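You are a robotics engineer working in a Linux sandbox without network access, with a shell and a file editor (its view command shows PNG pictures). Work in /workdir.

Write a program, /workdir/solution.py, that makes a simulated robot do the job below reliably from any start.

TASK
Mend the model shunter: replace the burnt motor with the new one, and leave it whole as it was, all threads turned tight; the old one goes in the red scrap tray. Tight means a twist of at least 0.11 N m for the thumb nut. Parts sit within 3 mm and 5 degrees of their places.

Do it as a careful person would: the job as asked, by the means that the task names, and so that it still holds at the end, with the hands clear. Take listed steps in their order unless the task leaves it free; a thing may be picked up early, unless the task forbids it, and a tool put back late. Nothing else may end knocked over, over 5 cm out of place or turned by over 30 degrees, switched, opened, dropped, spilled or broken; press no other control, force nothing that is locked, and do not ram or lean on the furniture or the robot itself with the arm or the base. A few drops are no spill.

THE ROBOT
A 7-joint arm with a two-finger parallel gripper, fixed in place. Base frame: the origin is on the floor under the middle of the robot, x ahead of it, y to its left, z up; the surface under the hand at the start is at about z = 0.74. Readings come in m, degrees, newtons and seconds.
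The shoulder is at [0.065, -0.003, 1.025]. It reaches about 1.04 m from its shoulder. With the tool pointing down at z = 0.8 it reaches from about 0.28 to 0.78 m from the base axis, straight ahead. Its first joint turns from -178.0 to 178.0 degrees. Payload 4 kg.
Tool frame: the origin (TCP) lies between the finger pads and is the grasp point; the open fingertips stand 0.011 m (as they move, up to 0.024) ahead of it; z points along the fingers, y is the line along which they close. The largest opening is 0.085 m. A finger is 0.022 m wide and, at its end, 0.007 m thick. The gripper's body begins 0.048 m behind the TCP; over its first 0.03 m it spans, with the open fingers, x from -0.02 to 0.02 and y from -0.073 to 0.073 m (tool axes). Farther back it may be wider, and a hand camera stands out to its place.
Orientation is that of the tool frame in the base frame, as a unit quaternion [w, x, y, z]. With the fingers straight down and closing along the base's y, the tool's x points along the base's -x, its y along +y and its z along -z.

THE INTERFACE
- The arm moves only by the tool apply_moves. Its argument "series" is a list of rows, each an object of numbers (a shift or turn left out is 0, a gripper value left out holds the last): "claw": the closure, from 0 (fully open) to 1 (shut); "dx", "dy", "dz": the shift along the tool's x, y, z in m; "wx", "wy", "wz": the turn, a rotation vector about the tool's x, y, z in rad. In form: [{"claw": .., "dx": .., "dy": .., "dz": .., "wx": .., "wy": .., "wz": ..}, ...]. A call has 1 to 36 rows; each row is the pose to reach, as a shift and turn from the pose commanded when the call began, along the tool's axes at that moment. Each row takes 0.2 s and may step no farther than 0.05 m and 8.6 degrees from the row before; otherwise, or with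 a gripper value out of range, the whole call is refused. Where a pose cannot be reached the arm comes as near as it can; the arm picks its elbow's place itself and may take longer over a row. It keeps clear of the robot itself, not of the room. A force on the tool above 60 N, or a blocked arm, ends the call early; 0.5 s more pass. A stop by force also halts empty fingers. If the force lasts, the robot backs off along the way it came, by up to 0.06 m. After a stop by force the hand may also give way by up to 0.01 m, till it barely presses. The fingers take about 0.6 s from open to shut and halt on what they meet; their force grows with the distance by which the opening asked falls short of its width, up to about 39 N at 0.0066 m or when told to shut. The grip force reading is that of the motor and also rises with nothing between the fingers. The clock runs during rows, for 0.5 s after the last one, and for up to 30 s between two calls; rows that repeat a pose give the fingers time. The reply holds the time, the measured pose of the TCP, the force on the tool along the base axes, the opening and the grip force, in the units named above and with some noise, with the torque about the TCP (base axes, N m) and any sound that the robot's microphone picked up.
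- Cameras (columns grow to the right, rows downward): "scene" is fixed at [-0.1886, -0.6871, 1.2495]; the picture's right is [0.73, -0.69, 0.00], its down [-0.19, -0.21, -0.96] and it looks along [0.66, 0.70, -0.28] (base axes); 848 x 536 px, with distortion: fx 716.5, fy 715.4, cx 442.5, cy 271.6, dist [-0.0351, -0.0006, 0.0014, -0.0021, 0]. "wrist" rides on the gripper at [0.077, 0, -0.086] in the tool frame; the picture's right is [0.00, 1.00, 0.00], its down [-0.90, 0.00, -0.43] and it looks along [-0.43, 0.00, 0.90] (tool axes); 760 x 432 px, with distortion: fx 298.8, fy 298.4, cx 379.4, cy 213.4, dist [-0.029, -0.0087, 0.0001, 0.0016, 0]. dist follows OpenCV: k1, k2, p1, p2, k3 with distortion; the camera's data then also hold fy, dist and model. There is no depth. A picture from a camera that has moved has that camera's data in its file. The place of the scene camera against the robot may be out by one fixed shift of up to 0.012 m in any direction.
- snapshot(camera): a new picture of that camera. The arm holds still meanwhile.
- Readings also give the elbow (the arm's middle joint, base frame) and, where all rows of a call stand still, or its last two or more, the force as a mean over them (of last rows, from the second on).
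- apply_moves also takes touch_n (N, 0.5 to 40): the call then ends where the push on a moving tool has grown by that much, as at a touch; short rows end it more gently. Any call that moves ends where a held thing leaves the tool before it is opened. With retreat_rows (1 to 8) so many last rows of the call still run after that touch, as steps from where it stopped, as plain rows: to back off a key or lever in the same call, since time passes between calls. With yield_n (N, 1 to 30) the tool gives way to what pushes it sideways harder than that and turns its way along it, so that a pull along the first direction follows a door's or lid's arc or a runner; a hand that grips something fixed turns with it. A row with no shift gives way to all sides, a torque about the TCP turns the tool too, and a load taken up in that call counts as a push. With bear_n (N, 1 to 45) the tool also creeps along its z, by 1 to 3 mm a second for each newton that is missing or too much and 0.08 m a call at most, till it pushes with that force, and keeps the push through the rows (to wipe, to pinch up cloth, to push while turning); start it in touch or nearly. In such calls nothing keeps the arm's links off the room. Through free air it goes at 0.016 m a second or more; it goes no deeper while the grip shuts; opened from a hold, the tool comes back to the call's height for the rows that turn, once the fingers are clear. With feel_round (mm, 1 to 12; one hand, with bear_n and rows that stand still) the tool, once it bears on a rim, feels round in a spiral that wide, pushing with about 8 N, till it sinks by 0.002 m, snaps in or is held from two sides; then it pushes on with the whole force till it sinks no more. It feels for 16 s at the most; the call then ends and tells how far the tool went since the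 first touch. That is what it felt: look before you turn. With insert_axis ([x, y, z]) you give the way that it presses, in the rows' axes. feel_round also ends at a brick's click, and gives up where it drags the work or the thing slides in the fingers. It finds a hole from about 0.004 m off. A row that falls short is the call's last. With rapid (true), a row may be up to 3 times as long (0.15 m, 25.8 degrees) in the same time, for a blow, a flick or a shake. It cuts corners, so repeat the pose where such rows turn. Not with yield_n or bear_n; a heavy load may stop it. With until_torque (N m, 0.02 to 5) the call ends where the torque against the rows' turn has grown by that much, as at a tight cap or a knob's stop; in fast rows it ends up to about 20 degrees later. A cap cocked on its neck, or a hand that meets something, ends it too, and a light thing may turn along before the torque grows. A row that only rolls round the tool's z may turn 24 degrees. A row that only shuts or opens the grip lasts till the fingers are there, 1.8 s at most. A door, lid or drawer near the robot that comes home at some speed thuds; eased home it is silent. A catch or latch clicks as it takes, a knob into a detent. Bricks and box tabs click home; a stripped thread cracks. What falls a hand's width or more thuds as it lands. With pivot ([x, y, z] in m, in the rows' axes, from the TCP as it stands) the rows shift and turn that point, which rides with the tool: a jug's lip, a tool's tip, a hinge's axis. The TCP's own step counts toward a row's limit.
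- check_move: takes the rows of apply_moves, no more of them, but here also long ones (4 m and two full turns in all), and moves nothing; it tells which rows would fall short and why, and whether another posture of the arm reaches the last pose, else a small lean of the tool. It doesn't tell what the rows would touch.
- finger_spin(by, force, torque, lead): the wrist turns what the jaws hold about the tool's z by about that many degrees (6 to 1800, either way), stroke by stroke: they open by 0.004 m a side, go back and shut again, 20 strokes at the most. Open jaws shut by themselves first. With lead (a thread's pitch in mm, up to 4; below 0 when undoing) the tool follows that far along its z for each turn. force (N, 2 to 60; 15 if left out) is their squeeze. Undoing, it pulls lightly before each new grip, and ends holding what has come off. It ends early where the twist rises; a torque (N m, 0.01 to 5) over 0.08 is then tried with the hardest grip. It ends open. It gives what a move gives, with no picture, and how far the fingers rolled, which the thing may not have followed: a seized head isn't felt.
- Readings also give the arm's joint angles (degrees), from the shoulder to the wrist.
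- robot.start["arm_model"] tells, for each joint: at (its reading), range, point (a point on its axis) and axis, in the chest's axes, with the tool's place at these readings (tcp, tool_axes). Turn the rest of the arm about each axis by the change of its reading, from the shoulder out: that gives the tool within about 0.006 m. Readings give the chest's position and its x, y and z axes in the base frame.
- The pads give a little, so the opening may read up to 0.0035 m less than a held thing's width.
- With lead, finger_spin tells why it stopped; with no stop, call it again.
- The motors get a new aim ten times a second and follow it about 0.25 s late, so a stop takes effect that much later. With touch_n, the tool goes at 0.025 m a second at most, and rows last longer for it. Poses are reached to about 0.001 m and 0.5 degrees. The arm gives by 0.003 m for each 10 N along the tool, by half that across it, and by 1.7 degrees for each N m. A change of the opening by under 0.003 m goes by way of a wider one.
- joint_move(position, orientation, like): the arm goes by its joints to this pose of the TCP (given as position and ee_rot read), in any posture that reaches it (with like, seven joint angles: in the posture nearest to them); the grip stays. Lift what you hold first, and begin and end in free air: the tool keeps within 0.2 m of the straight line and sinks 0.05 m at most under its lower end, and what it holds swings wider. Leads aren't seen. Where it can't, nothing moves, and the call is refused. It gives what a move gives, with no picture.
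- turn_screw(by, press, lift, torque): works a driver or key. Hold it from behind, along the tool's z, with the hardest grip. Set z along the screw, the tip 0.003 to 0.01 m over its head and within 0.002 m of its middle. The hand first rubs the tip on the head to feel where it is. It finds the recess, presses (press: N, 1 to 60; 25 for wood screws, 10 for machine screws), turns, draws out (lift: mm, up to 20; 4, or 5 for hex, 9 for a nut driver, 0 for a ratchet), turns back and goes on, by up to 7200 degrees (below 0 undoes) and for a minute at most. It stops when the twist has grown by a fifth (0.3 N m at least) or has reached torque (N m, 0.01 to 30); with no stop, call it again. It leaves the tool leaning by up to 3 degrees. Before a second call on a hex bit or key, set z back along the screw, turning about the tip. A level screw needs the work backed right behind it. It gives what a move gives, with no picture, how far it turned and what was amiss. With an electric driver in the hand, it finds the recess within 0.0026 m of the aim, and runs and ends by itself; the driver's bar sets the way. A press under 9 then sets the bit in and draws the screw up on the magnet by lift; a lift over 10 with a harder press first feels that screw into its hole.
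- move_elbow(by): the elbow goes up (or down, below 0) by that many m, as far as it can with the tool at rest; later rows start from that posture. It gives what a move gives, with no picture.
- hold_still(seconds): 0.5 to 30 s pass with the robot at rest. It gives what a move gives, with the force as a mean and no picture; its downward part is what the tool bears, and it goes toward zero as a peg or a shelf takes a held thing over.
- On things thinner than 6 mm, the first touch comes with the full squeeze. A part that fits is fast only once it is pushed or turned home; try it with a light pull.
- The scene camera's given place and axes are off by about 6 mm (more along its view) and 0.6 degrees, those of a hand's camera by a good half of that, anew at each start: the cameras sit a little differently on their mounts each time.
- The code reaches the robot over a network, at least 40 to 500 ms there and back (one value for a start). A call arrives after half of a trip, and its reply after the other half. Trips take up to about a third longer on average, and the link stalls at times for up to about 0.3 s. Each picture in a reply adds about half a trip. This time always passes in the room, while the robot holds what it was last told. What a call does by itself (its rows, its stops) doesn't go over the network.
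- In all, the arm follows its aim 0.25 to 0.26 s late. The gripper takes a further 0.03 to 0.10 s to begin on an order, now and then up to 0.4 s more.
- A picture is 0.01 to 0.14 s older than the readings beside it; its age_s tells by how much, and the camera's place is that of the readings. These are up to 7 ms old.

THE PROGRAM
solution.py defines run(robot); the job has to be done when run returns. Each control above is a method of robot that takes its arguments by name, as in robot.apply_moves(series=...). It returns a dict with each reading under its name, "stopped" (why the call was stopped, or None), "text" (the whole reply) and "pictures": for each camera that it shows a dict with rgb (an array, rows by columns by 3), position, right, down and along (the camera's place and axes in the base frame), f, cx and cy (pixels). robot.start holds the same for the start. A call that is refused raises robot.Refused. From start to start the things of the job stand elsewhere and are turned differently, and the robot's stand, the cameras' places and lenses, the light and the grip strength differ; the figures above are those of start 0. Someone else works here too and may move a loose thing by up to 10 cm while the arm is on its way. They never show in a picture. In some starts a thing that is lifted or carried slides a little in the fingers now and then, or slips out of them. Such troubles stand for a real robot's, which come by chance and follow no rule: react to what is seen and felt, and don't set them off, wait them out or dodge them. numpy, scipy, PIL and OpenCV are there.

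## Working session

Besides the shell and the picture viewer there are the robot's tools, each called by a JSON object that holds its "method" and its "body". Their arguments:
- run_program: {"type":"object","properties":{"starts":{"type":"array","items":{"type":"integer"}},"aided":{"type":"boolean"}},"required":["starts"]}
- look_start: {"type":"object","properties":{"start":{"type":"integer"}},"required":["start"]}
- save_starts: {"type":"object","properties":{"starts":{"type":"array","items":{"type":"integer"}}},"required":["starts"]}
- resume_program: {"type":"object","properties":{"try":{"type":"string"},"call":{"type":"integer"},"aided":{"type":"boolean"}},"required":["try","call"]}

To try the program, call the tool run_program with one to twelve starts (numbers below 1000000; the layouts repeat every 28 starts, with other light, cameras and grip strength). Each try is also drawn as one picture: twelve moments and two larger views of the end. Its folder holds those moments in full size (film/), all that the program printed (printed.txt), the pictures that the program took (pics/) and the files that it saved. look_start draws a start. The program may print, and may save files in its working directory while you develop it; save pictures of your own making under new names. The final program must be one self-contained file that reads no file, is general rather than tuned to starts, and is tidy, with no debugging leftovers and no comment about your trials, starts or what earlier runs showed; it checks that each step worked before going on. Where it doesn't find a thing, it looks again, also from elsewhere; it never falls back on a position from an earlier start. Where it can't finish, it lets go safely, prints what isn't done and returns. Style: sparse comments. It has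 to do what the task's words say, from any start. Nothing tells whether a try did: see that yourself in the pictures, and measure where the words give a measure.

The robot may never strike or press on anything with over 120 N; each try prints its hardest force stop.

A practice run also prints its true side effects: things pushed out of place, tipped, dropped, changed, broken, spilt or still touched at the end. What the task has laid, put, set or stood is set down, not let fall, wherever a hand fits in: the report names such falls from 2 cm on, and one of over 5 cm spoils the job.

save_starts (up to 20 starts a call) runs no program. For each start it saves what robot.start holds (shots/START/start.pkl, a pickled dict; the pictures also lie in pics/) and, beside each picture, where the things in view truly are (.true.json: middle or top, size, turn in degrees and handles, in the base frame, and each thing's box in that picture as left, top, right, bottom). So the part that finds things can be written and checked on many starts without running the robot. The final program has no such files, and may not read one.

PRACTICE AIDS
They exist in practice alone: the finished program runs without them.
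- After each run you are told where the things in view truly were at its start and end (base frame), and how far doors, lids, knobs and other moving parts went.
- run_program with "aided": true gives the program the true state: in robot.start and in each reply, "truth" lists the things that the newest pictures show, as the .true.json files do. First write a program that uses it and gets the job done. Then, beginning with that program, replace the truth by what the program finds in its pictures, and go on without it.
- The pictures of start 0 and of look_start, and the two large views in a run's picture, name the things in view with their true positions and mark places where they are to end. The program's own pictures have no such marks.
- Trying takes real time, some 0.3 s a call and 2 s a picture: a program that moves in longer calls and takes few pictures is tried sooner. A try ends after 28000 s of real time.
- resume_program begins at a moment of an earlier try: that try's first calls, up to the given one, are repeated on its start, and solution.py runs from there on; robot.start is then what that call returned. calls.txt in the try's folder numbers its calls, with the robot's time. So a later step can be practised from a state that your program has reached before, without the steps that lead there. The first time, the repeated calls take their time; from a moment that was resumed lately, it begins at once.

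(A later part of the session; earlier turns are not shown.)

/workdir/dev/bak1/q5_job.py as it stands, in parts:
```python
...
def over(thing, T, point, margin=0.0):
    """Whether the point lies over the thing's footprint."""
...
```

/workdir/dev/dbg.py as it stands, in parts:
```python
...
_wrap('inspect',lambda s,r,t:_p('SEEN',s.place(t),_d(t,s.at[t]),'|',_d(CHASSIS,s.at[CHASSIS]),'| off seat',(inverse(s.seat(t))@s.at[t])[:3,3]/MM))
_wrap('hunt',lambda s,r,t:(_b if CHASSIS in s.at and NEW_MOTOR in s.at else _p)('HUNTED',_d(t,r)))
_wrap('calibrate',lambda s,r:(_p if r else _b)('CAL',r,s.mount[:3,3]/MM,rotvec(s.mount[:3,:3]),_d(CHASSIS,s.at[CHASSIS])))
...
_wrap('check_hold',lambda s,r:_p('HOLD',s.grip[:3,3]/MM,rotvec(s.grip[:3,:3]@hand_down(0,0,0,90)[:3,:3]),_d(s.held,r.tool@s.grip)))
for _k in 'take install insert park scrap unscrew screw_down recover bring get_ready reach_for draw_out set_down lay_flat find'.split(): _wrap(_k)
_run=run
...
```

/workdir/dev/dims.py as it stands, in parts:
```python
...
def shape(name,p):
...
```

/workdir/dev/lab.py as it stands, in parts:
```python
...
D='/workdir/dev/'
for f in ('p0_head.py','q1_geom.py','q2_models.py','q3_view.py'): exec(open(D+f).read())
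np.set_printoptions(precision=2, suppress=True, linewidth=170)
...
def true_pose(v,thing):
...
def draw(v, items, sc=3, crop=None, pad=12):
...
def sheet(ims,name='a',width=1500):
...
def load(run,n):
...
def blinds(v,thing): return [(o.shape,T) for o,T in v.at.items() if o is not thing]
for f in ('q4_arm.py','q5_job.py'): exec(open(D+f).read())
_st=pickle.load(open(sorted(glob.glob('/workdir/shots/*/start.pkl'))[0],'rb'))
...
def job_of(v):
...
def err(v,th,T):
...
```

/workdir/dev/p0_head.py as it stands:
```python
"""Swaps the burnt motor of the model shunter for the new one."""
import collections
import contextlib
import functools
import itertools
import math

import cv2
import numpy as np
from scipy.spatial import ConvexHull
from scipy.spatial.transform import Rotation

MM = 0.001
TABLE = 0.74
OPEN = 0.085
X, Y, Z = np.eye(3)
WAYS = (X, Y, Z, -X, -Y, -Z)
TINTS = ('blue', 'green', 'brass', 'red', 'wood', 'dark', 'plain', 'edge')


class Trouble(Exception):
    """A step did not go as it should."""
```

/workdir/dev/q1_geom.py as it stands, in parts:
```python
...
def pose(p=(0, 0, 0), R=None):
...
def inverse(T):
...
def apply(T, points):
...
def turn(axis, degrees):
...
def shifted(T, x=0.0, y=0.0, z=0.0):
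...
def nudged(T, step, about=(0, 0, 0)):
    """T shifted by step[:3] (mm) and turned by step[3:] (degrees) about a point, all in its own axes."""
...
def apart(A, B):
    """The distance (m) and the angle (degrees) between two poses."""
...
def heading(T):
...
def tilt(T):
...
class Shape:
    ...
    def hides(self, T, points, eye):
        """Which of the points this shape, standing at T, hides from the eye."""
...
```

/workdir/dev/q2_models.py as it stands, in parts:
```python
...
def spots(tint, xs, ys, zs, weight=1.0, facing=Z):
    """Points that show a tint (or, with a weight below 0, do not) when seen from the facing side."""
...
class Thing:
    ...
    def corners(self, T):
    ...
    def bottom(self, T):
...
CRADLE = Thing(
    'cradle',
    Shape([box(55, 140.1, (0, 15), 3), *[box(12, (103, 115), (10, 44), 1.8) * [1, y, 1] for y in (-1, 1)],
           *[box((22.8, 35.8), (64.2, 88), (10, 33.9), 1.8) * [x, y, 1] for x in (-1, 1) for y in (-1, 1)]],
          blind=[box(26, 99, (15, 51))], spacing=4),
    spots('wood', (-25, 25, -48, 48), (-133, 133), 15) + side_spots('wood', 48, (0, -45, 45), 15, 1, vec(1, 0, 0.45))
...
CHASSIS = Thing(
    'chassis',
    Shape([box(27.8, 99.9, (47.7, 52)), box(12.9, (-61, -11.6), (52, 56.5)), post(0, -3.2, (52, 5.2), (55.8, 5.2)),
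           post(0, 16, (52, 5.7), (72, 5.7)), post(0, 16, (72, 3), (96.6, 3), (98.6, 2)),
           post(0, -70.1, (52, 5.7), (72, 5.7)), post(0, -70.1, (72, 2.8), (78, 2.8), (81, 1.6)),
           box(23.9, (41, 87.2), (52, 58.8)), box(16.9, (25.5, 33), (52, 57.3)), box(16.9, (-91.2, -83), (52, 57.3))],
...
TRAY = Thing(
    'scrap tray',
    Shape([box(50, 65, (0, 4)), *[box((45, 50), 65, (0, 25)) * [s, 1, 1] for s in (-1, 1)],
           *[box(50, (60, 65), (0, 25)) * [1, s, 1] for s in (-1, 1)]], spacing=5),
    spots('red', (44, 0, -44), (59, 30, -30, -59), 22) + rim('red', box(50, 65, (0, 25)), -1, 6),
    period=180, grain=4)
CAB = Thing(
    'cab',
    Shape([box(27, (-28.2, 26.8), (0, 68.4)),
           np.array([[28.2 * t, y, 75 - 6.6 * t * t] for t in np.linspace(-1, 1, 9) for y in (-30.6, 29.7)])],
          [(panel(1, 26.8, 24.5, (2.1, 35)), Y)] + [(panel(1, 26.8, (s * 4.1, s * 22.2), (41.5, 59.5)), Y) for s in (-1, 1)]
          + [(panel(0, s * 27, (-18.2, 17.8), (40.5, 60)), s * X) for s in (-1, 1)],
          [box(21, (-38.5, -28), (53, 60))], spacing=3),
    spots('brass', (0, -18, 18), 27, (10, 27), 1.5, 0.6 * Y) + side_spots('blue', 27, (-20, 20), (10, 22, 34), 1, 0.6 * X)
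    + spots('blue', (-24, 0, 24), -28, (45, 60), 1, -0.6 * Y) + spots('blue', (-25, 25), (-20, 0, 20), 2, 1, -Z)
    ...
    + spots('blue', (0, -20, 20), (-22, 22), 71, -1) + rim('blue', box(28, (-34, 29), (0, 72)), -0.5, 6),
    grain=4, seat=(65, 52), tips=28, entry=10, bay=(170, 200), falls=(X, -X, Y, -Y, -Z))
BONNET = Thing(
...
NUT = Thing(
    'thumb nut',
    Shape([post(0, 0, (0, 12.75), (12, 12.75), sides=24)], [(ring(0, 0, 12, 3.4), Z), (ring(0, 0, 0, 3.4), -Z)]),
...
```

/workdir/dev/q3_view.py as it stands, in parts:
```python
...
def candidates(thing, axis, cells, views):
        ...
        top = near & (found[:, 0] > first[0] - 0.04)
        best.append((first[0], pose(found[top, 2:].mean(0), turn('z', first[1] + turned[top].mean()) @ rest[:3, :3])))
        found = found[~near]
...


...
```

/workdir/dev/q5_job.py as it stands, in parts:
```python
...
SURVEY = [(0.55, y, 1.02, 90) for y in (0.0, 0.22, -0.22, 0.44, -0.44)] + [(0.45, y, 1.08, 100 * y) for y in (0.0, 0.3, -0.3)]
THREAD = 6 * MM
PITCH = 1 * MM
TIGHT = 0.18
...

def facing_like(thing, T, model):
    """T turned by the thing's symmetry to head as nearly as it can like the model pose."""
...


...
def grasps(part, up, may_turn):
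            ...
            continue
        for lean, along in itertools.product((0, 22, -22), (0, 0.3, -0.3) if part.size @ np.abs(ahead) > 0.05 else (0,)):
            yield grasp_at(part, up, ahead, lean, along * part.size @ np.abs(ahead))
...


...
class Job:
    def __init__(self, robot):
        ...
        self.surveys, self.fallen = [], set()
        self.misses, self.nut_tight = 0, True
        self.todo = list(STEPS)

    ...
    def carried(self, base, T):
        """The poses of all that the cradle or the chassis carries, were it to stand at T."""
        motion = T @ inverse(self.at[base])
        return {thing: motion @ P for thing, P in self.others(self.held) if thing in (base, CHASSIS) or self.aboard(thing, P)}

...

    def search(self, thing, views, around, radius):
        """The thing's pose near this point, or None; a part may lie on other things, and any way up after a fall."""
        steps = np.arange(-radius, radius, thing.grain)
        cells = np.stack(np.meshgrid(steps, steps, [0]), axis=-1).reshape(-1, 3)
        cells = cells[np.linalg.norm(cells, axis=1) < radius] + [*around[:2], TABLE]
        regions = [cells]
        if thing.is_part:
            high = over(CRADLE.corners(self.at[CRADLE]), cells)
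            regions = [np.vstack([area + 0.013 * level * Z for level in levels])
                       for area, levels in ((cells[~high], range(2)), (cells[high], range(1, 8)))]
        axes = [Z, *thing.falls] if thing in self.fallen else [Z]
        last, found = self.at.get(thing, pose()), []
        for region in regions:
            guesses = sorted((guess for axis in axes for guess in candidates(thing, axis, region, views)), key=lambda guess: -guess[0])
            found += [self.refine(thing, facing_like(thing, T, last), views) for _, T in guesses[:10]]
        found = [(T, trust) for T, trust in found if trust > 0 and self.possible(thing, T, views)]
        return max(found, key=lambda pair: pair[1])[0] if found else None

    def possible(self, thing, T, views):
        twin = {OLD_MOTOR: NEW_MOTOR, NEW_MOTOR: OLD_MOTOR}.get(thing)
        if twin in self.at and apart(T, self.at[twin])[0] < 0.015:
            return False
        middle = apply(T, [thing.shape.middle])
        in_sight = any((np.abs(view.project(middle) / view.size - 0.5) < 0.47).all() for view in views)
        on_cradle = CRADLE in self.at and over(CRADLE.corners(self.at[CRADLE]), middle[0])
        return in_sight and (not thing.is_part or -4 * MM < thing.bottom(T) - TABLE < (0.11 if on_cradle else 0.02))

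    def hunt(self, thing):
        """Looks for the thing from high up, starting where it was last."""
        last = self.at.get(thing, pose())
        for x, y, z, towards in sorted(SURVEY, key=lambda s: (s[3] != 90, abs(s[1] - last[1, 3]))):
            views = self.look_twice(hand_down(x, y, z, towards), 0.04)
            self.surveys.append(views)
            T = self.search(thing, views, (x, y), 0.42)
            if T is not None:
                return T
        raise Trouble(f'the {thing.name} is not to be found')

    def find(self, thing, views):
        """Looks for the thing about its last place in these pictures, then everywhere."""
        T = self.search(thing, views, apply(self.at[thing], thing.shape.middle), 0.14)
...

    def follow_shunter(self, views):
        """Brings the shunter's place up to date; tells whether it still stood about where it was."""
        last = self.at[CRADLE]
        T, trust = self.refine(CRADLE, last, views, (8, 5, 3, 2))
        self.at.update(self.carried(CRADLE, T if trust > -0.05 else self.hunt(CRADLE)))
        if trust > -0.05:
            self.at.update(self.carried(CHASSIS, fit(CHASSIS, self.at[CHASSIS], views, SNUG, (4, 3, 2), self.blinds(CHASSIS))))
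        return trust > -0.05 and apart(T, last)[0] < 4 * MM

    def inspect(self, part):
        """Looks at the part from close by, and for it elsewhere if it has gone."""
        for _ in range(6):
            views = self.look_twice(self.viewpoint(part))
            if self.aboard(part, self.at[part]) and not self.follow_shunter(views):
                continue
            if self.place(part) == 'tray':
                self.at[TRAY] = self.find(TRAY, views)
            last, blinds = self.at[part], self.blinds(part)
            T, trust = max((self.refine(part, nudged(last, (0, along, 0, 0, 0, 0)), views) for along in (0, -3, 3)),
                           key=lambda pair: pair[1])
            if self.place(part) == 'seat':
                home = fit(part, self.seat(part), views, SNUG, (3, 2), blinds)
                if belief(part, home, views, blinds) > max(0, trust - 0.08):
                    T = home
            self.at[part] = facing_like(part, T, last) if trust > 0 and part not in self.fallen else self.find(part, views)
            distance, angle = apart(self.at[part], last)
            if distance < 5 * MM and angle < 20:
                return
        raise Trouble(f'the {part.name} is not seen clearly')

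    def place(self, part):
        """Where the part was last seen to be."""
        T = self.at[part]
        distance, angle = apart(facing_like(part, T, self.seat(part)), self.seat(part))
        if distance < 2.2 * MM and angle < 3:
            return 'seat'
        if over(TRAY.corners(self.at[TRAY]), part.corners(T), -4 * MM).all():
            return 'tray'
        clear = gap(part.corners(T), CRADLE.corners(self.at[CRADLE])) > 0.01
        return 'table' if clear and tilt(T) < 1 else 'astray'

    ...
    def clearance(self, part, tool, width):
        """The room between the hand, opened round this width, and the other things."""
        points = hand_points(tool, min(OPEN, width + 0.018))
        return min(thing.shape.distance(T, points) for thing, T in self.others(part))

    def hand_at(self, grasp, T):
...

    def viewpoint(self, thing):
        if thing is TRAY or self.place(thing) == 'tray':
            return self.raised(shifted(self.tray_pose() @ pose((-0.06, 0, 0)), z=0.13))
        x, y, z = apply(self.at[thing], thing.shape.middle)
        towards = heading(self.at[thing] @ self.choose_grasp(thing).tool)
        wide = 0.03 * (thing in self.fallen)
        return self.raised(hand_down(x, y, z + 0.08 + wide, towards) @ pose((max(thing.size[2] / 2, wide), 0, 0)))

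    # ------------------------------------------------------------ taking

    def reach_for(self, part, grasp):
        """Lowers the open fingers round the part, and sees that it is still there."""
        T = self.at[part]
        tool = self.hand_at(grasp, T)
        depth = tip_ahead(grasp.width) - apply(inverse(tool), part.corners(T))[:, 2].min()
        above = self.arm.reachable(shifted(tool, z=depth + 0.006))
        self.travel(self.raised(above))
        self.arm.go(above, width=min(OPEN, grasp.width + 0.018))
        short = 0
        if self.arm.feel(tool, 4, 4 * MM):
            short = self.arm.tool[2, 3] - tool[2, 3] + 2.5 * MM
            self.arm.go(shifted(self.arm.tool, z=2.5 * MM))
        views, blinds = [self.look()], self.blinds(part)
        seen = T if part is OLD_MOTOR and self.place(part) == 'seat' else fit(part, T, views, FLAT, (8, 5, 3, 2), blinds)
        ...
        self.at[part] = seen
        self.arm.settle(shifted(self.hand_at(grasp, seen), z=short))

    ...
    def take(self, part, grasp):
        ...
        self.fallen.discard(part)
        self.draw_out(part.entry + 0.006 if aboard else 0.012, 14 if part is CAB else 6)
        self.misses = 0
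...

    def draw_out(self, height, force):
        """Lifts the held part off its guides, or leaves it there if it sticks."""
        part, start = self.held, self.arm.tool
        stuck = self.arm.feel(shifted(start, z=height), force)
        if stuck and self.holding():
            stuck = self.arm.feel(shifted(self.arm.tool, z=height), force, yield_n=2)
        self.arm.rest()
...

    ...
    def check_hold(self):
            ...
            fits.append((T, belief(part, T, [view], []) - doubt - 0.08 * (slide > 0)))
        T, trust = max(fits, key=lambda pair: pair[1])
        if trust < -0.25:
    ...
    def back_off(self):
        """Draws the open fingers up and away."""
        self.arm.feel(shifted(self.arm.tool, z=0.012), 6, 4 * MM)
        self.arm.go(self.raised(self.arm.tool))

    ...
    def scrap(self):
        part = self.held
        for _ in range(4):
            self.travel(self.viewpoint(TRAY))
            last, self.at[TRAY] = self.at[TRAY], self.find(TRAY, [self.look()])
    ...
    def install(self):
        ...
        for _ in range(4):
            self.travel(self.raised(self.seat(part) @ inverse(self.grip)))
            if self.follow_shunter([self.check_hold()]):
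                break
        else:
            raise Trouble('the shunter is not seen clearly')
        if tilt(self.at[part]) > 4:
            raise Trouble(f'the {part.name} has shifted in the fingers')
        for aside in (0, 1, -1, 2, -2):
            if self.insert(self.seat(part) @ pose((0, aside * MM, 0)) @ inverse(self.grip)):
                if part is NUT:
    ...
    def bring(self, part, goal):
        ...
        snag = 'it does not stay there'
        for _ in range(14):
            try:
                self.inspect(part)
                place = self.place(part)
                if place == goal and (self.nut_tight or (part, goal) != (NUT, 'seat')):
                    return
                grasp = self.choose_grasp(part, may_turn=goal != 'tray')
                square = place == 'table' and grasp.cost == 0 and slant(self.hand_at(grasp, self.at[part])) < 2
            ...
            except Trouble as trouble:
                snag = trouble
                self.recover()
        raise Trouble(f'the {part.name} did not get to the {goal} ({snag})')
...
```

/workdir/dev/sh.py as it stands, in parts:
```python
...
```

View /workdir/v/a.png

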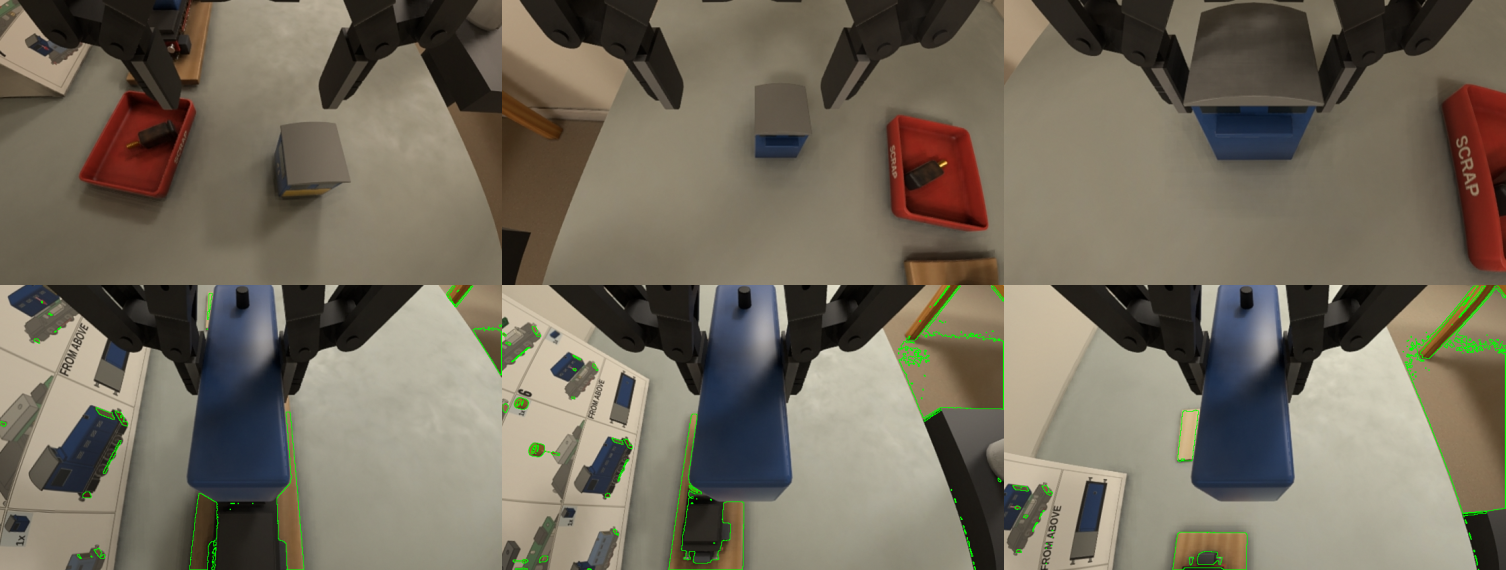

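```bash
cd /workdir/runs; awk '$1>=355 && $1<=470' 019_start15/log.txt | grep -vE "match|>> (choose|find|inspect|hunt)|LOOK|rest<look" | sed -E 's/T \[[^]]*\]//; s/\| chassis.*//' | cut -c1-190 | head -52; cd ../dev; python3 sh.py 019_start15 0.66 $(awk '$1>=367 && $1<=468 && $3=="LOOK" && ($5~/inspect|reach/){print $4}' ../runs/019_start15/log.txt | head -6)
```

```text
 355.6 #188 roll<unscrew<take [655.1, 46.6, 862.7] h90.5 t0.0 F [-0.4, -0.3, -0.9]  w26.0 g40.2 j3=43 j7=108 
 357.3 #189 feel<unscrew<take [655.1, 46.6, 870.4] h90.5 t0.2 F [-0.4, 0.0, 0.1]  w26.0 g39.9 j3=43 j7=108 
 357.3 #189 >> draw_out
 359.8 #190 feel<draw_out<take [655.0, 46.2, 888.3] h90.5 t0.2 F [0.0, 0.3, -0.2]  w26.0 g39.9 j3=43 j7=107 
 361.0 #191 rest<draw_out<take [655.0, 46.3, 888.0] h90.5 t0.2 F [0.27, -0.06, -0.62]  w26.0 g39.6 j3=43 j7=107 
 361.9 #192 glide<go<take [655.0, 46.3, 888.1] h90.5 t0.2 F [-1.1, 0.9, -0.9]  w26.0 g39.9 j3=43 j7=107 
 361.9 #192 >> check_hold
 363.1 #194 HOLD [-0.41 -0.09 26.41] [ 0. -0.  0.] thumb nut [655.0, 46.0, 861.6] h0.5 t0.2 ERR [0.0, -1.0, -0.4] 0.0 truetilt 0
 363.1 #194 >> park
 366.8 #195 glide<travel<park [552.9, -4.1, 827.6] h90.4 t0.3 F [-0.6, 0.6, -2.3]  w0.0 g32.0 j3=42 j7=120 stopped in row 12: the held thing left the tool; the commanded pose is
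 366.8 #195 ** TROUBLE in park the arm was stopped: stopped in row 12: the held thing left the tool; the commanded pose is now the measured one
 366.8 #195 >> recover
 367.7 #196 grip<recover<bring [554.6, -3.6, 830.1] h90.5 t0.2 F [-0.44, 0.3, -0.1]  w0.0 g32.1 j3=42 j7=120 
 369.0 #197 feel<back_off<recover [555.7, -3.2, 841.3] h90.5 t0.2 F [0.1, 0.2, 0.3]  w0.0 g32.4 j3=44 j7=120 
 370.1 #198 glide<go<back_off [555.3, -2.9, 877.5] h90.5 t0.2 F [0.4, 0.9, 0.3]  w0.0 g31.7 j3=45 j7=118 
 370.1 #198 GRASP thumb nut up [0. 0. 1.] cost 0.0 w 25.5 [ 0.    0.   26.04]
 371.1 #199 glide<go<travel [555.0, -2.5, 877.3] h90.5 t0.2 F [0.0, 0.5, 0.2]  w0.0 g32.0 j3=45 j7=118 
 372.8 #200 glide<go<travel [553.7, -3.3, 962.2] h90.5 t0.2 F [-0.4, 0.6, 0.1]  w0.0 g32.5 j3=48 j7=114 
 376.1 #201 straighten<travel<look_twice [553.6, -3.6, 962.5] h90.4 t0.3 F [-0.2, 0.0, 0.9]  w0.0 g31.8 j3=-6 j7=88 
 378.0 #202 glide<go<travel [522.6, -4.5, 877.3] h90.3 t0.1 F [0.06, -0.12, 0.02]  w85.1 g0.1 j3=-6 j7=87 
 381.2 #205 glide<go<travel [583.5, 36.1, 875.6] h90.4 t0.1 F [0.16, -0.14, -0.6]  w85.1 g0.0 j3=-6 j7=83 
 382.4 #207 GRASP thumb nut up [0. 0. 1.] cost 1.04 w 25.5 [-9.01  0.   28.41]
 392.7 #208 glide<go<travel [619.5, 55.6, 876.5] h0.6 t0.1 F [-0.26, -0.14, -0.11]  w85.1 g0.1 j3=18 j7=5 
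 395.9 #211 glide<go<travel [659.8, -3.9, 878.2] h0.6 t0.1 F [-0.05, -0.04, 0.44]  w85.1 g0.1 j3=17 j7=10 
 407.6 #214 glide<go<travel [590.1, 16.9, 1019.6] h89.9 t0.2 F [-0.02, 0.09, -0.03]  w85.1 g0.1 j3=-5 j7=86 
 411.2 #217 glide<go<travel [509.5, -36.2, 1019.4] h89.9 t0.0 F [-0.34, -0.32, 0.17]  w85.1 g0.0 j3=-5 j7=93 
 412.4 #219 ** HUNTED thumb nut [619.7, 24.9, 754.2] h0.4 t0.0 ERR [-1.3, -0.1, 0.2] -0.0 truetilt 0
 412.4 #219 SEEN astray thumb nut [619.7, 24.9, 754.2] h0.4 t0.0 ERR [-1.3, -0.1, 0.2] -0.0 truetilt 0 
 412.4 #219 GRASP thumb nut up [0. 0. 1.] cost 1.04 w 25.5 [-9.01  0.   28.41]
 412.4 #219 >> take thumb nut
 412.4 #219 >> reach_for thumb nut
 424.4 #220 glide<go<travel [610.3, 25.5, 879.9] h0.5 t21.9 F [-0.4, -0.17, 0.28]  w85.1 g0.1 j3=16 j7=15 
 425.9 #221 glide<go<reach_for [611.7, 24.1, 809.0] h0.6 t23.0 F [-7.7, -0.7, 18.8]  w44.4 g3.5 j3=9 j7=19 
 427.0 #222 feel<reach_for<take [611.9, 23.7, 809.4] h0.5 t22.4 F [-2.6, -0.3, 3.1]  w43.3 g0.0 j3=10 j7=19 stopped in row 2: the force on the tool changed by as much as was aske
 427.9 #223 glide<go<reach_for [611.8, 23.7, 810.0] h0.4 t22.3 F [-0.2, -0.5, 0.0]  w43.3 g0.1 j3=10 j7=18 
 429.1 #225 ** TROUBLE in reach_for the fingers met something at the thumb nut
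 429.1 #225 >> recover
 430.7 #226 grip<recover<bring [611.9, 23.7, 810.4] h0.2 t22.0 F [0.2, 0.42, 0.39]  w51.2 g0.1 j3=10 j7=19 
 431.9 #227 feel<back_off<recover [611.9, 23.7, 821.7] h0.2 t22.0 F [0.2, -0.3, 0.1]  w51.2 g0.0 j3=11 j7=18 
 433.3 #228 glide<go<back_off [610.7, 23.5, 879.9] h0.3 t21.4 F [-0.2, 0.2, 0.2]  w51.2 g0.0 j3=16 j7=15 
 433.3 #228 GRASP thumb nut up [0. 0. 1.] cost 0.6 w 25.5 [ 0.    0.   26.04]
 434.3 #229 glide<go<travel [610.9, 23.3, 879.9] h0.3 t21.4 F [0.3, 0.2, -0.2]  w51.2 g0.0 j3=16 j7=15 
 436.4 #230 glide<go<travel [620.8, 55.7, 876.3] h0.3 t0.1 F [0.35, 0.03, 0.33]  w85.2 g0.0 j3=17 j7=4 
 439.6 #233 glide<go<travel [659.2, -4.0, 875.2] h0.3 t0.1 F [-0.03, -0.45, 0.04]  w85.2 g0.1 j3=16 j7=9 
 450.6 #236 glide<go<travel [590.9, 16.3, 1020.5] h89.8 t0.0 F [-0.16, -0.21, -0.11]  w85.2 g0.0 j3=-6 j7=86 
 454.2 #239 glide<go<travel [509.5, -36.6, 1021.4] h89.7 t0.0 F [-0.03, 0.01, 0.31]  w85.2 g0.1 j3=-6 j7=93 
 455.4 #241 ** HUNTED thumb nut [618.8, 25.2, 756.3] h0.4 t0.0 ERR [-2.2, 0.2, 2.3] -0.0 truetilt 0
 455.4 #241 SEEN astray thumb nut [618.8, 25.2, 756.3] h0.4 t0.0 ERR [-2.2, 0.2, 2.3] -0.0 truetilt 0 
 455.4 #241 GRASP thumb nut up [0. 0. 1.] cost 0.6 w 25.5 [ 0.    0.   26.04]
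 455.4 #241 >> take thumb nut
 455.4 #241 >> reach_for thumb nut
 465.7 #242 glide<go<travel [618.3, 26.0, 875.7] h0.7 t0.4 F [-0.16, 0.1, -0.06]  w85.2 g0.1 j3=15 j7=7 
```

View /workdir/v/a.png

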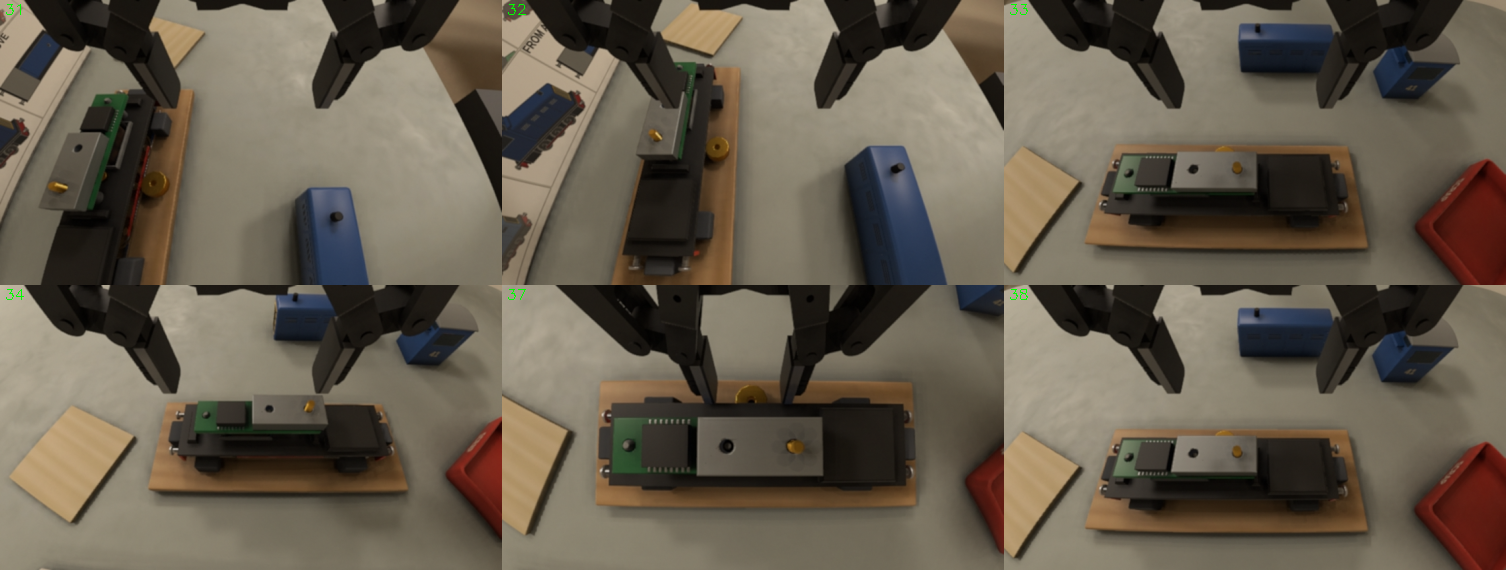

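```bash
cd /workdir/dev; cat t6.py; python3 t6.py 019 2>&1 | cut -c1-200 | head -30; awk '$1>=366 && $1<=376 || $1>=416 && $1<=450' ../runs/019_start6/log.txt | grep -vE "match|>> (choose|find|inspect|hunt)|LOOK|rest<look|GRASP|go<travel" | sed -E 's/T \[[^]]*\]//; s/\| chassis.*//' | cut -c1-170
```

```text
exec(open('lab.py').read())
import re
for run in sorted(glob.glob('/workdir/runs/'+sys.argv[1]+'_*')):
    run=os.path.basename(run)
    for l in log(run):
        m=re.search(r'LOOK (\d+) (check_hold|scrap)',l)
        if m:
            d=pickle.load(open(f'/workdir/runs/{run}/v{int(m[1]):03d}.pkl','rb'))
            if not d['held']: continue
            th=THINGS[d['held']]; t=d['truth'].get(NAMES[th]); T=d['tool']@d['grip']
            if t is None or t['tilt']>150: continue
            c=apply(T,th.shape.middle); e=(np.array(t['centre'])-c)/MM
            if np.abs(e).max()>1.6 or abs(t['tilt']-tilt(T))>1.6: print(run,m[1],th.name,e,t['tilt'],round(tilt(T),1),'hand tilt',round(180-tilt(d['tool']),1))
019_start19 22 cab [-0.44  1.05 -3.1 ] 0 0.2 hand tilt 0.2
019_start21 40 ballast weight [-0.2   0.32 -4.1 ] 1 0.0 hand tilt 0.0
019_start21 60 new motor [-0.81 -0.89  6.57] 13 4.3 hand tilt 4.0
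019_start21 65 new motor [ 0.04 -0.1  -2.21] 2 0.5 hand tilt 0.7
019_start21 86 thumb nut [0.03 0.93 1.97] 0 0.2 hand tilt 0.2
019_start26 58 new motor [-1.48  0.39  0.65] 0 5.6 hand tilt 9.4
019_start26 84 thumb nut [-0.24  1.37  2.1 ] 3 0.2 hand tilt 2.8
019_start3 64 new motor [-0.07  0.17  1.  ] 0 6.1 hand tilt 6.1
019_start6 73 new motor [ 0.17  0.92 -1.74] 13 22.3 hand tilt 19.9
 368.2 #211 feel<draw_out<take [705.7, 96.0, 887.2] h91.0 t0.2 F [-0.3, 0.6, 0.1]  w26.2 g31.5 j3=25 j7=92 
 369.3 #212 rest<draw_out<take [705.7, 96.0, 886.8] h91.0 t0.3 F [-0.08, -0.14, -0.39]  w26.2 g31.9 j3=25 j7=92 
 370.2 #213 glide<go<take [705.7, 96.1, 886.9] h91.0 t0.3 F [0.0, -0.4, -0.1]  w26.2 g31.9 j3=25 j7=92 
 370.2 #213 >> check_hold
 371.3 #215 HOLD [-0.52  0.25 26.72] [0.   0.08 0.  ] thumb nut [705.9, 95.7, 860.2] h1.0 t0.3 ERR [-0.1, -0.3, -0.8] 0.0 truetilt 0
 371.3 #215 >> park
 375.1 #216 glide<travel<park [598.5, 34.2, 823.0] h91.0 t0.3 F [0.9, -0.3, -2.0]  w0.1 g25.7 j3=23 j7=103 stopped in row 13: the held thing left the tool; the commanded 
 375.1 #216 ** TROUBLE in park the arm was stopped: stopped in row 13: the held thing left the tool; the commanded pose is now the measured one
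 375.1 #216 >> recover
 375.9 #217 grip<recover<bring [599.8, 34.8, 825.7] h91.0 t0.3 F [0.18, 0.04, -0.1]  w0.1 g25.6 j3=23 j7=103 
 416.4 #243 feel<reach_for<take [704.9, 80.0, 843.3] h90.5 t0.2 F [0.9, 0.3, 0.0]  w46.1 g0.1 j3=1 j7=84 
 418.9 #246 glide<go<settle [704.9, 80.1, 843.3] h90.5 t0.0 F [-0.4, 0.7, 0.4]  w46.1 g0.1 j3=1 j7=84 
 419.9 #247 grip<close_on<take [705.0, 80.2, 843.4] h90.5 t0.0 F [0.07, 0.25, -0.06]  w28.1 g31.7 j3=1 j7=84 
 419.9 #247 >> draw_out
 422.2 #248 feel<draw_out<take [704.2, 80.5, 855.5] h90.5 t0.2 F [-0.4, -1.1, -0.1]  w0.0 g26.0 j3=2 j7=85 stopped in row 9: the held thing left the tool; the commanded p
 423.4 #249 rest<draw_out<take [704.4, 80.5, 856.0] h90.5 t0.0 F [0.29, 0.18, -0.03]  w0.0 g25.8 j3=2 j7=85 
 423.4 #249 ** TROUBLE in draw_out the ballast weight slipped out
 423.4 #249 >> recover
 424.2 #250 grip<recover<bring [704.4, 80.5, 855.9] h90.5 t0.0 F [-0.29, 0.32, -0.08]  w0.0 g25.6 j3=2 j7=85 
 425.4 #251 feel<back_off<recover [705.3, 80.0, 868.9] h90.5 t0.0 F [0.7, 0.1, 0.4]  w0.0 g25.1 j3=2 j7=84 
 426.2 #252 glide<go<back_off [706.1, 79.8, 877.3] h90.5 t0.2 F [0.6, -0.4, -0.3]  w0.0 g25.9 j3=2 j7=84 
```

```bash
cd /workdir/dev; mkdir -p bak2; cp p0_head.py q?_*.py dbg.py bak2/; cat > ed.py <<'E'
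def sub(f,a,b):
    s=open(f).read(); assert s.count(a)==1,(f,a[:60],s.count(a)); open(f,'w').write(s.replace(a,b))
def between(f,a,b,new):
    s=open(f).read(); assert s.count(a)==1,(a,s.count(a)); i=s.index(a); j=s.index(b,i+1); open(f,'w').write(s[:i]+new+s[j:])
J='q5_job.py'
E
python3 - <<'E'
exec(open('ed.py').read())
sub('q2_models.py',"tips=28, entry=10","tips=45, entry=10")
sub('q2_models.py',"spots('brass', (0, -18, 18), 27, (10, 27), 1.5, 0.6 * Y) + side_spots","spots('brass', (0, -18, 18), 27, (10, 27), 1.5, Y) + spots('blue', (0, -18, 18), -28, (8, 20), 1.5, -Y)\n    + side_spots")
sub(J,"motion = T @ inverse(self.at[base])","motion = T @ np.linalg.inv(self.at[base])")
between(J,"    def search(","    def follow_shunter(",'''    def search(self, thing, views, around, radius):
        """The thing's likeliest pose near this point and the belief in it; a part may lie on others, any way up."""
        steps = np.arange(-radius, radius, thing.grain)
        cells = np.stack(np.meshgrid(steps, steps, [0]), axis=-1).reshape(-1, 3)
        cells = cells[np.linalg.norm(cells, axis=1) < radius] + [*around[:2], TABLE]
        regions = [cells]
        if thing.is_part:
            high = over(CRADLE.corners(self.at[CRADLE]), cells)
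            regions = [np.vstack([area + 0.013 * level * Z for level in levels])
                       for area, levels in ((cells[~high], range(2)), (cells[high], range(1, 8)))]
        last, found = self.at.get(thing, pose()), [(None, 0)]
        for axes in [[Z, *thing.falls]] if thing in self.fallen else [[Z], thing.falls]:
            for region in regions:
                guesses = sorted((guess for axis in axes for guess in candidates(thing, axis, region, views)), key=score, reverse=True)
                found += [self.refine(thing, facing_like(thing, T, last), views) for T, _ in guesses[:10]]
            best = max((pair for pair in found if score(pair) <= 0 or self.possible(thing, pair[0], views)), key=score)
            if score(best) > SURE:
                break
        return best

    def possible(self, thing, T, views):
        middle = apply(T, [thing.shape.middle])
        if not any((np.abs(view.project(middle) / view.size - 0.5) < 0.47).all() for view in views):
            return False
        if not thing.is_part or apart(T, self.seat(thing))[0] < 0.012:
            return True
        core = np.vstack([middle, (middle + thing.corners(T)) / 2])
        highest = 0.11 if over(CRADLE.corners(self.at[CRADLE]), middle[0]) else 0.02
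        return self.room(thing, core) > -2 * MM and -4 * MM < thing.bottom(T) - TABLE < highest

    def room(self, thing, points):
        """How far the points are from all other things."""
        return min(other.shape.distance(T, points) for other, T in self.others(thing))

    def hunt(self, thing, best=(None, 0)):
        """Looks for the thing from high up, starting where it was last."""
        last = self.at.get(thing, pose())
        for count, (x, y, z, towards) in enumerate(sorted(SURVEY, key=lambda s: (s[3] != 90, abs(s[1] - last[1, 3])))):
            if score(best) > (SURE if count < 3 else 0):
                break
            self.surveys.append(self.look_twice(hand_down(x, y, z, towards), 0.04))
            best = max(best, self.search(thing, self.surveys[-1], (x, y), 0.42), key=score)
        if best[0] is None:
            raise Trouble(f'the {thing.name} is not to be found')
        return best[0]

    def find(self, thing, views):
        """Looks for the thing about its last place in these pictures, then everywhere."""
        return self.hunt(thing, self.search(thing, views, apply(self.at[thing], thing.shape.middle), 0.14))

''')
between(J,"    def follow_shunter(","    def place(",'''    def follow_shunter(self, views):
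        """Brings the shunter's place up to date; tells whether it still stood about where it was."""
        last = self.at[CRADLE]
        T, trust = self.refine(CRADLE, last, views, (8, 5, 3, 2))
        if self.held and (match(CRADLE, T, views, self.blinds(CRADLE))[0] < 0.4 or apart(T, last)[0] > 4 * MM):
            return False
        seen = self.held or trust > -0.05
        self.at.update(self.carried(CRADLE, T if seen else self.hunt(CRADLE)))
        if seen:
            self.at.update(self.carried(CHASSIS, fit(CHASSIS, self.at[CHASSIS], views, SNUG, (4, 3, 2), self.blinds(CHASSIS))))
        return seen and apart(T, last)[0] < 4 * MM

    def inspect_shunter(self):
        if not any(self.follow_shunter(self.look_twice(self.viewpoint(CHASSIS))) for _ in range(3)):
            raise Trouble('the shunter is not seen clearly')

    def inspect(self, part):
        """Looks at the part from close by, and for it elsewhere if it has gone."""
        for _ in range(6):
            views = self.look_twice(self.viewpoint(part))
            if self.aboard(part, self.at[part]) and not self.follow_shunter(views):
                continue
            if self.place(part) == 'tray':
                self.at[TRAY] = self.find(TRAY, views)
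            last, blinds = self.at[part], self.blinds(part)
            guesses = [nudged(last, (0, along, 0, 0, 0, by), part.shape.middle) for along, by in ((0, 0), (-3, 0), (3, 0), (0, 180))]
            T, trust = max((self.refine(part, facing_like(part, guess, last), views) for guess in guesses), key=score)
            if self.place(part) == 'seat':
                home = fit(part, self.seat(part), views, SNUG, (3, 2), blinds)
                if belief(part, home, views, blinds) > max(0, trust - 0.08):
                    T = home
            if trust < 0 or part in self.fallen:
                T, trust = max((T, trust), self.search(part, views, apply(last, part.shape.middle), 0.14), key=score)
            self.at[part] = T if trust > 0 else self.hunt(part)
            distance, angle = apart(self.at[part], last)
            if distance < 5 * MM and angle < 20 and trust > 0:
                return
        raise Trouble(f'the {part.name} is not seen clearly')

''')
sub(J,"def facing_like(",'''def score(pair):
    return pair[1]


def facing_like(''')
sub(J,"T, trust = max(fits, key=lambda pair: pair[1])","T, trust = max(fits, key=score)")
sub(J,"THREAD = 6 * MM\n","SURE = 0.15\nTHREAD = 6 * MM\n")
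sub('q3_view.py',"best.append((first[0], pose(found[top, 2:].mean(0), turn('z', first[1] + turned[top].mean()) @ rest[:3, :3])))","best.append((pose(found[top, 2:].mean(0), turn('z', first[1] + turned[top].mean()) @ rest[:3, :3]), first[0]))")
sub(J,'''        points = hand_points(tool, min(OPEN, width + 0.018))
        return min(thing.shape.distance(T, points) for thing, T in self.others(part))
''','''        return self.room(part, hand_points(tool, min(OPEN, width + 0.018)))
''')
between(J,"    def viewpoint(","    # ------------------------------------------------------------ taking",'''    def viewpoint(self, thing):
        """A pose to look at the thing from: turned as for taking it, unless other things hide it from there."""
        def hidden(tool):
            points, eye = apply(T, thing.shape.points), apply(tool, self.mount[:3, 3])
            return np.any([shape.hides(P, points, eye) for shape, P in self.blinds(thing)], axis=0).mean() + 0.15 * (tool is not tools[0])

        T = self.at[thing]
        if thing is CHASSIS:
            return self.raised(hand_down(*apply(T, (0, 0, 0.2)), heading(T) + 90))
        if thing is TRAY or self.place(thing) == 'tray':
            return self.raised(shifted(self.tray_pose() @ pose((-0.06, 0, 0)), z=0.13))
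        x, y, z = apply(T, thing.shape.middle)
        headings = [heading(T @ self.choose_grasp(thing).tool)]
        if self.place(thing) != 'seat':
            headings += [self.arm.bearing(T) + twist for twist in (90, -90, 140, -140, 0)]
        wide = 0.03 * (thing in self.fallen)
        tools = [self.raised(hand_down(x, y, z + 0.08 + wide, h) @ pose((max(thing.size[2] / 2, wide), 0, 0))) for h in headings]
        return min(tools, key=hidden)

''')
between(J,"        above = self.arm.reachable(shifted(tool, z=depth + 0.006))","        views, blinds = [self.look()]",'''        above = self.arm.reachable(tool @ pose((0, 0, -depth - (0.04 if self.place(part) == 'astray' else 0.006))))
        self.travel(self.raised(above))
        self.arm.grip(min(OPEN, grasp.width + 0.018))
        short = 0
        if self.arm.feel(above, 4, 5 * MM) or self.arm.feel(tool, 4, 4 * MM):
            short = 2.5 * MM - (inverse(tool) @ self.arm.tool)[2, 3]
            self.arm.go(self.arm.tool @ pose((0, 0, -2.5 * MM)))
''')
sub(J,"self.arm.settle(shifted(self.hand_at(grasp, seen), z=short))","self.arm.settle(self.hand_at(grasp, seen) @ pose((0, 0, -short)))")
sub(J,"self.draw_out(part.entry + 0.006 if aboard else 0.012, 14 if part is CAB else 6)","self.draw_out((part.entry + 0.006) * Z if aboard else -0.04 * tool[:3, 2], 14 if part is CAB else 6)")
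sub(J,"def draw_out(self, height, force)","def draw_out(self, way, force)")
sub(J,"stuck = self.arm.feel(shifted(start, z=height), force)","stuck = self.arm.feel(self.arm.reachable(shifted(start, *way)), force)")
sub(J,"stuck = self.arm.feel(shifted(self.arm.tool, z=height), force, yield_n=2)","stuck = self.arm.feel(self.arm.reachable(shifted(self.arm.tool, *way)), force, yield_n=2)")
sub(J,"        self.arm.feel(shifted(self.arm.tool, z=0.012), 6, 4 * MM)\n","        self.arm.feel(self.arm.tool @ pose((0, 0, -0.03)), 6, 5 * MM)\n")
between(J,"        for _ in range(4):\n            self.travel(self.raised(self.seat(part)","        if tilt(self.at[part]) > 4:",'''        self.travel(self.raised(self.seat(part) @ inverse(self.grip)))
        if not self.follow_shunter([self.check_hold()]):
            raise Trouble('the shunter has moved')
''')
sub(J,"for aside in (0, 1, -1, 2, -2):\n            if self.insert(self.seat(part) @ pose((0, aside * MM, 0))","for x, y in ((0, 0), (1, 0), (-1, 0), (0, 1.3), (0, -1.3), (1, 2), (-1, -2), (-1, 2), (1, -2)):\n            if self.insert(self.seat(part) @ pose((x * MM, y * MM, 0))")
sub(J,'''        for _ in range(14):
            try:
                self.inspect(part)
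''','''        for _ in range(14):
            try:
                if self.shunter_in_doubt:
                    self.inspect_shunter()
                    self.shunter_in_doubt = False
                self.inspect(part)
''')
sub(J,"        self.misses, self.nut_tight = 0, True\n","        self.misses, self.nut_tight, self.shunter_in_doubt = 0, True, False\n")
sub(J,"                snag = trouble\n","                snag, self.shunter_in_doubt = trouble, True\n")
sub(J,"(0, 0.3, -0.3) if part.size @ np.abs(ahead) > 0.05 else (0,)):","(0, 0.28, -0.28)):")
E
sed -i "s/draw_out set_down lay_flat find'/draw_out set_down lay_flat find inspect_shunter'/; s/lambda s,r,t:(_b if CHASSIS/lambda s,r,t,*a:(_b if CHASSIS/" dbg.py
cat > t14.py <<'E'
exec(open('lab.py').read())
def T(run,ns,th,fallen=False,around=None,r=0.42):
    vs=[load(run,n) for n in ns]; j=job_of(vs[0]); j.held=vs[0].held
    if fallen: j.fallen.add(th)
    t=time.time(); P,b=j.search(th,vs,around or vs[0].tool[:2,3],r); print(run,ns,th.name,err(vs[0],th,P),round(b,2),f'{time.time()-t:.0f}s',flush=True)
T('019_start6',[113,114],CAB,r=.2); T('019_start6',[115,116],CAB,r=.2)
for ns in ([27,28],[29,30],[31,32],[33,34]): T('019_start19',ns,CAB)
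T('019_start15',[31,32],NUT,True,r=.14)
E
python3 t14.py
```

```text
019_start6 [113, 114] cab up [0, 0, 1] tilt 0 h -177 err [-0.3, 7.6, 0.5] truetilt 0 trueyaw 3.0 0.09 24s
019_start6 [115, 116] cab up [0, 0, 1] tilt 0 h 3 err [-0.4, -0.1, 0.5] truetilt 0 trueyaw 3.0 0.27 12s
019_start19 [27, 28] cab up [1, 0, 0] tilt 90 h 115 err [-1.2, 0.5, 0.2] truetilt 89 trueyaw -56.0 0.4 76s
019_start19 [29, 30] cab NONE 0 138s
019_start19 [31, 32] cab NONE 0 27s
019_start19 [33, 34] cab NONE 0 80s
019_start15 [31, 32] thumb nut up [0, 0, 1] tilt 0 h 0 err [-0.7, 0.8, 0.5] truetilt 0 trueyaw 9.0 0.36 3s
```

```bash
cd /workdir/dev; cat > t15.py <<'E'
exec(open('lab.py').read())
vs=[load('019_start6',n) for n in (113,114)]; j=job_of(vs[0]); T=true_pose(vs[0],CAB)
for by in (0,180):
    P,b=j.refine(CAB,nudged(T,(0,0,0,0,0,by),CAB.shape.middle),vs); print(by,err(vs[0],CAB,P),b,match(CAB,P,vs,j.blinds(CAB)))
ims=[draw(v,[(CAB.shape,T)],sc=3) for v in vs]
vs=[load('019_start19',n) for n in (27,28)]; j=job_of(vs[0]); j.fallen.add(CAB)
import cProfile,pstats
pr=cProfile.Profile(); pr.enable(); P,b=j.search(CAB,vs,(.769,.217),.1); pr.disable(); pstats.Stats(pr).sort_stats('cumtime').print_stats(14)
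for ns in ([27,28],[29,30]):
    vs=[load('019_start19',n) for n in ns]; print(ns,match(CAB,P,vs,j.blinds(CAB)),j.refine(CAB,P,vs)[1],j.possible(CAB,P,vs)); ims+=[draw(v,[(CAB.shape,P)],sc=3) for v in vs]
sheet(ims)
E
python3 t15.py | cut -c1-150 | grep -v "^$"
```

```text
0 up [0, 0, 1] tilt 0 h 3 err [0.1, -0.1, 0.5] truetilt 0 trueyaw 3.0 0.24526387015572437 (np.float64(0.5834630353113546), np.float64(0.82360166968873
180 up [0, 0, 1] tilt 0 h -177 err [-0.3, 7.6, 0.5] truetilt 0 trueyaw 3.0 0.0923324221930657 (np.float64(0.5921806215454779), np.float64(0.5003036012
         369386 function calls (369348 primitive calls) in 20.061 seconds
   Ordered by: cumulative time
   List reduced from 249 to 14 due to restriction <14>
   ncalls  tottime  percall  cumtime  percall filename:lineno(function)
        1    0.001    0.001   20.060   20.060 <string>:140(search)
      488    0.009    0.000   16.555    0.034 {built-in method builtins.sum}
   136/98    0.000    0.000   16.175    0.165 {built-in method builtins.sorted}
       44    0.000    0.000   16.174    0.368 <string>:153(<genexpr>)
       12    0.051    0.004   16.174    1.348 <string>:122(candidates)
      460    0.011    0.000   15.987    0.035 <string>:118(likeness)
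     1380    0.006    0.000   15.968    0.012 <string>:119(<genexpr>)
      920    1.422    0.002   15.962    0.017 <string>:70(likeness)
      920    8.203    0.009    8.203    0.009 {built-in method numpy._core._multiarray_umath.c_einsum}
      944    0.462    0.000    4.420    0.005 <string>:66(tint)
       16    0.001    0.000    3.872    0.242 <string>:125(refine)
     2988    2.379    0.001    3.557    0.001 <string>:30(project)
       28    0.002    0.000    2.983    0.107 <string>:174(fit)
[27, 28] (np.float64(0.748776623711893), np.float64(0.8125)) 0.40654946678839243 True
[29, 30] (np.float64(0.5), np.float64(0.03787878787878788)) -1.1674242424242425 FalseTraceback (most recent call last):
  File "/workdir/dev/t15.py", line 10, in <module>
    vs=[load('019_start19',n) for n in ns]; print(ns,match(CAB,P,vs,j.blinds(CAB)),j.refine(CAB,P,vs)[1],j.possible(CAB,P,vs)); ims+=[draw(v,[(CAB.shape,P)],sc=3) for v in vs]
                                                                                                                                      ~~~~^^^^^^^^^^^^^^^^^^^^^^^^
  File "<string>", line 23, in draw
    return umr_minimum(a, axis, None, out, keepdims, initial, where)
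ValueError: zero-size array to reduction operation minimum which has no identity
```

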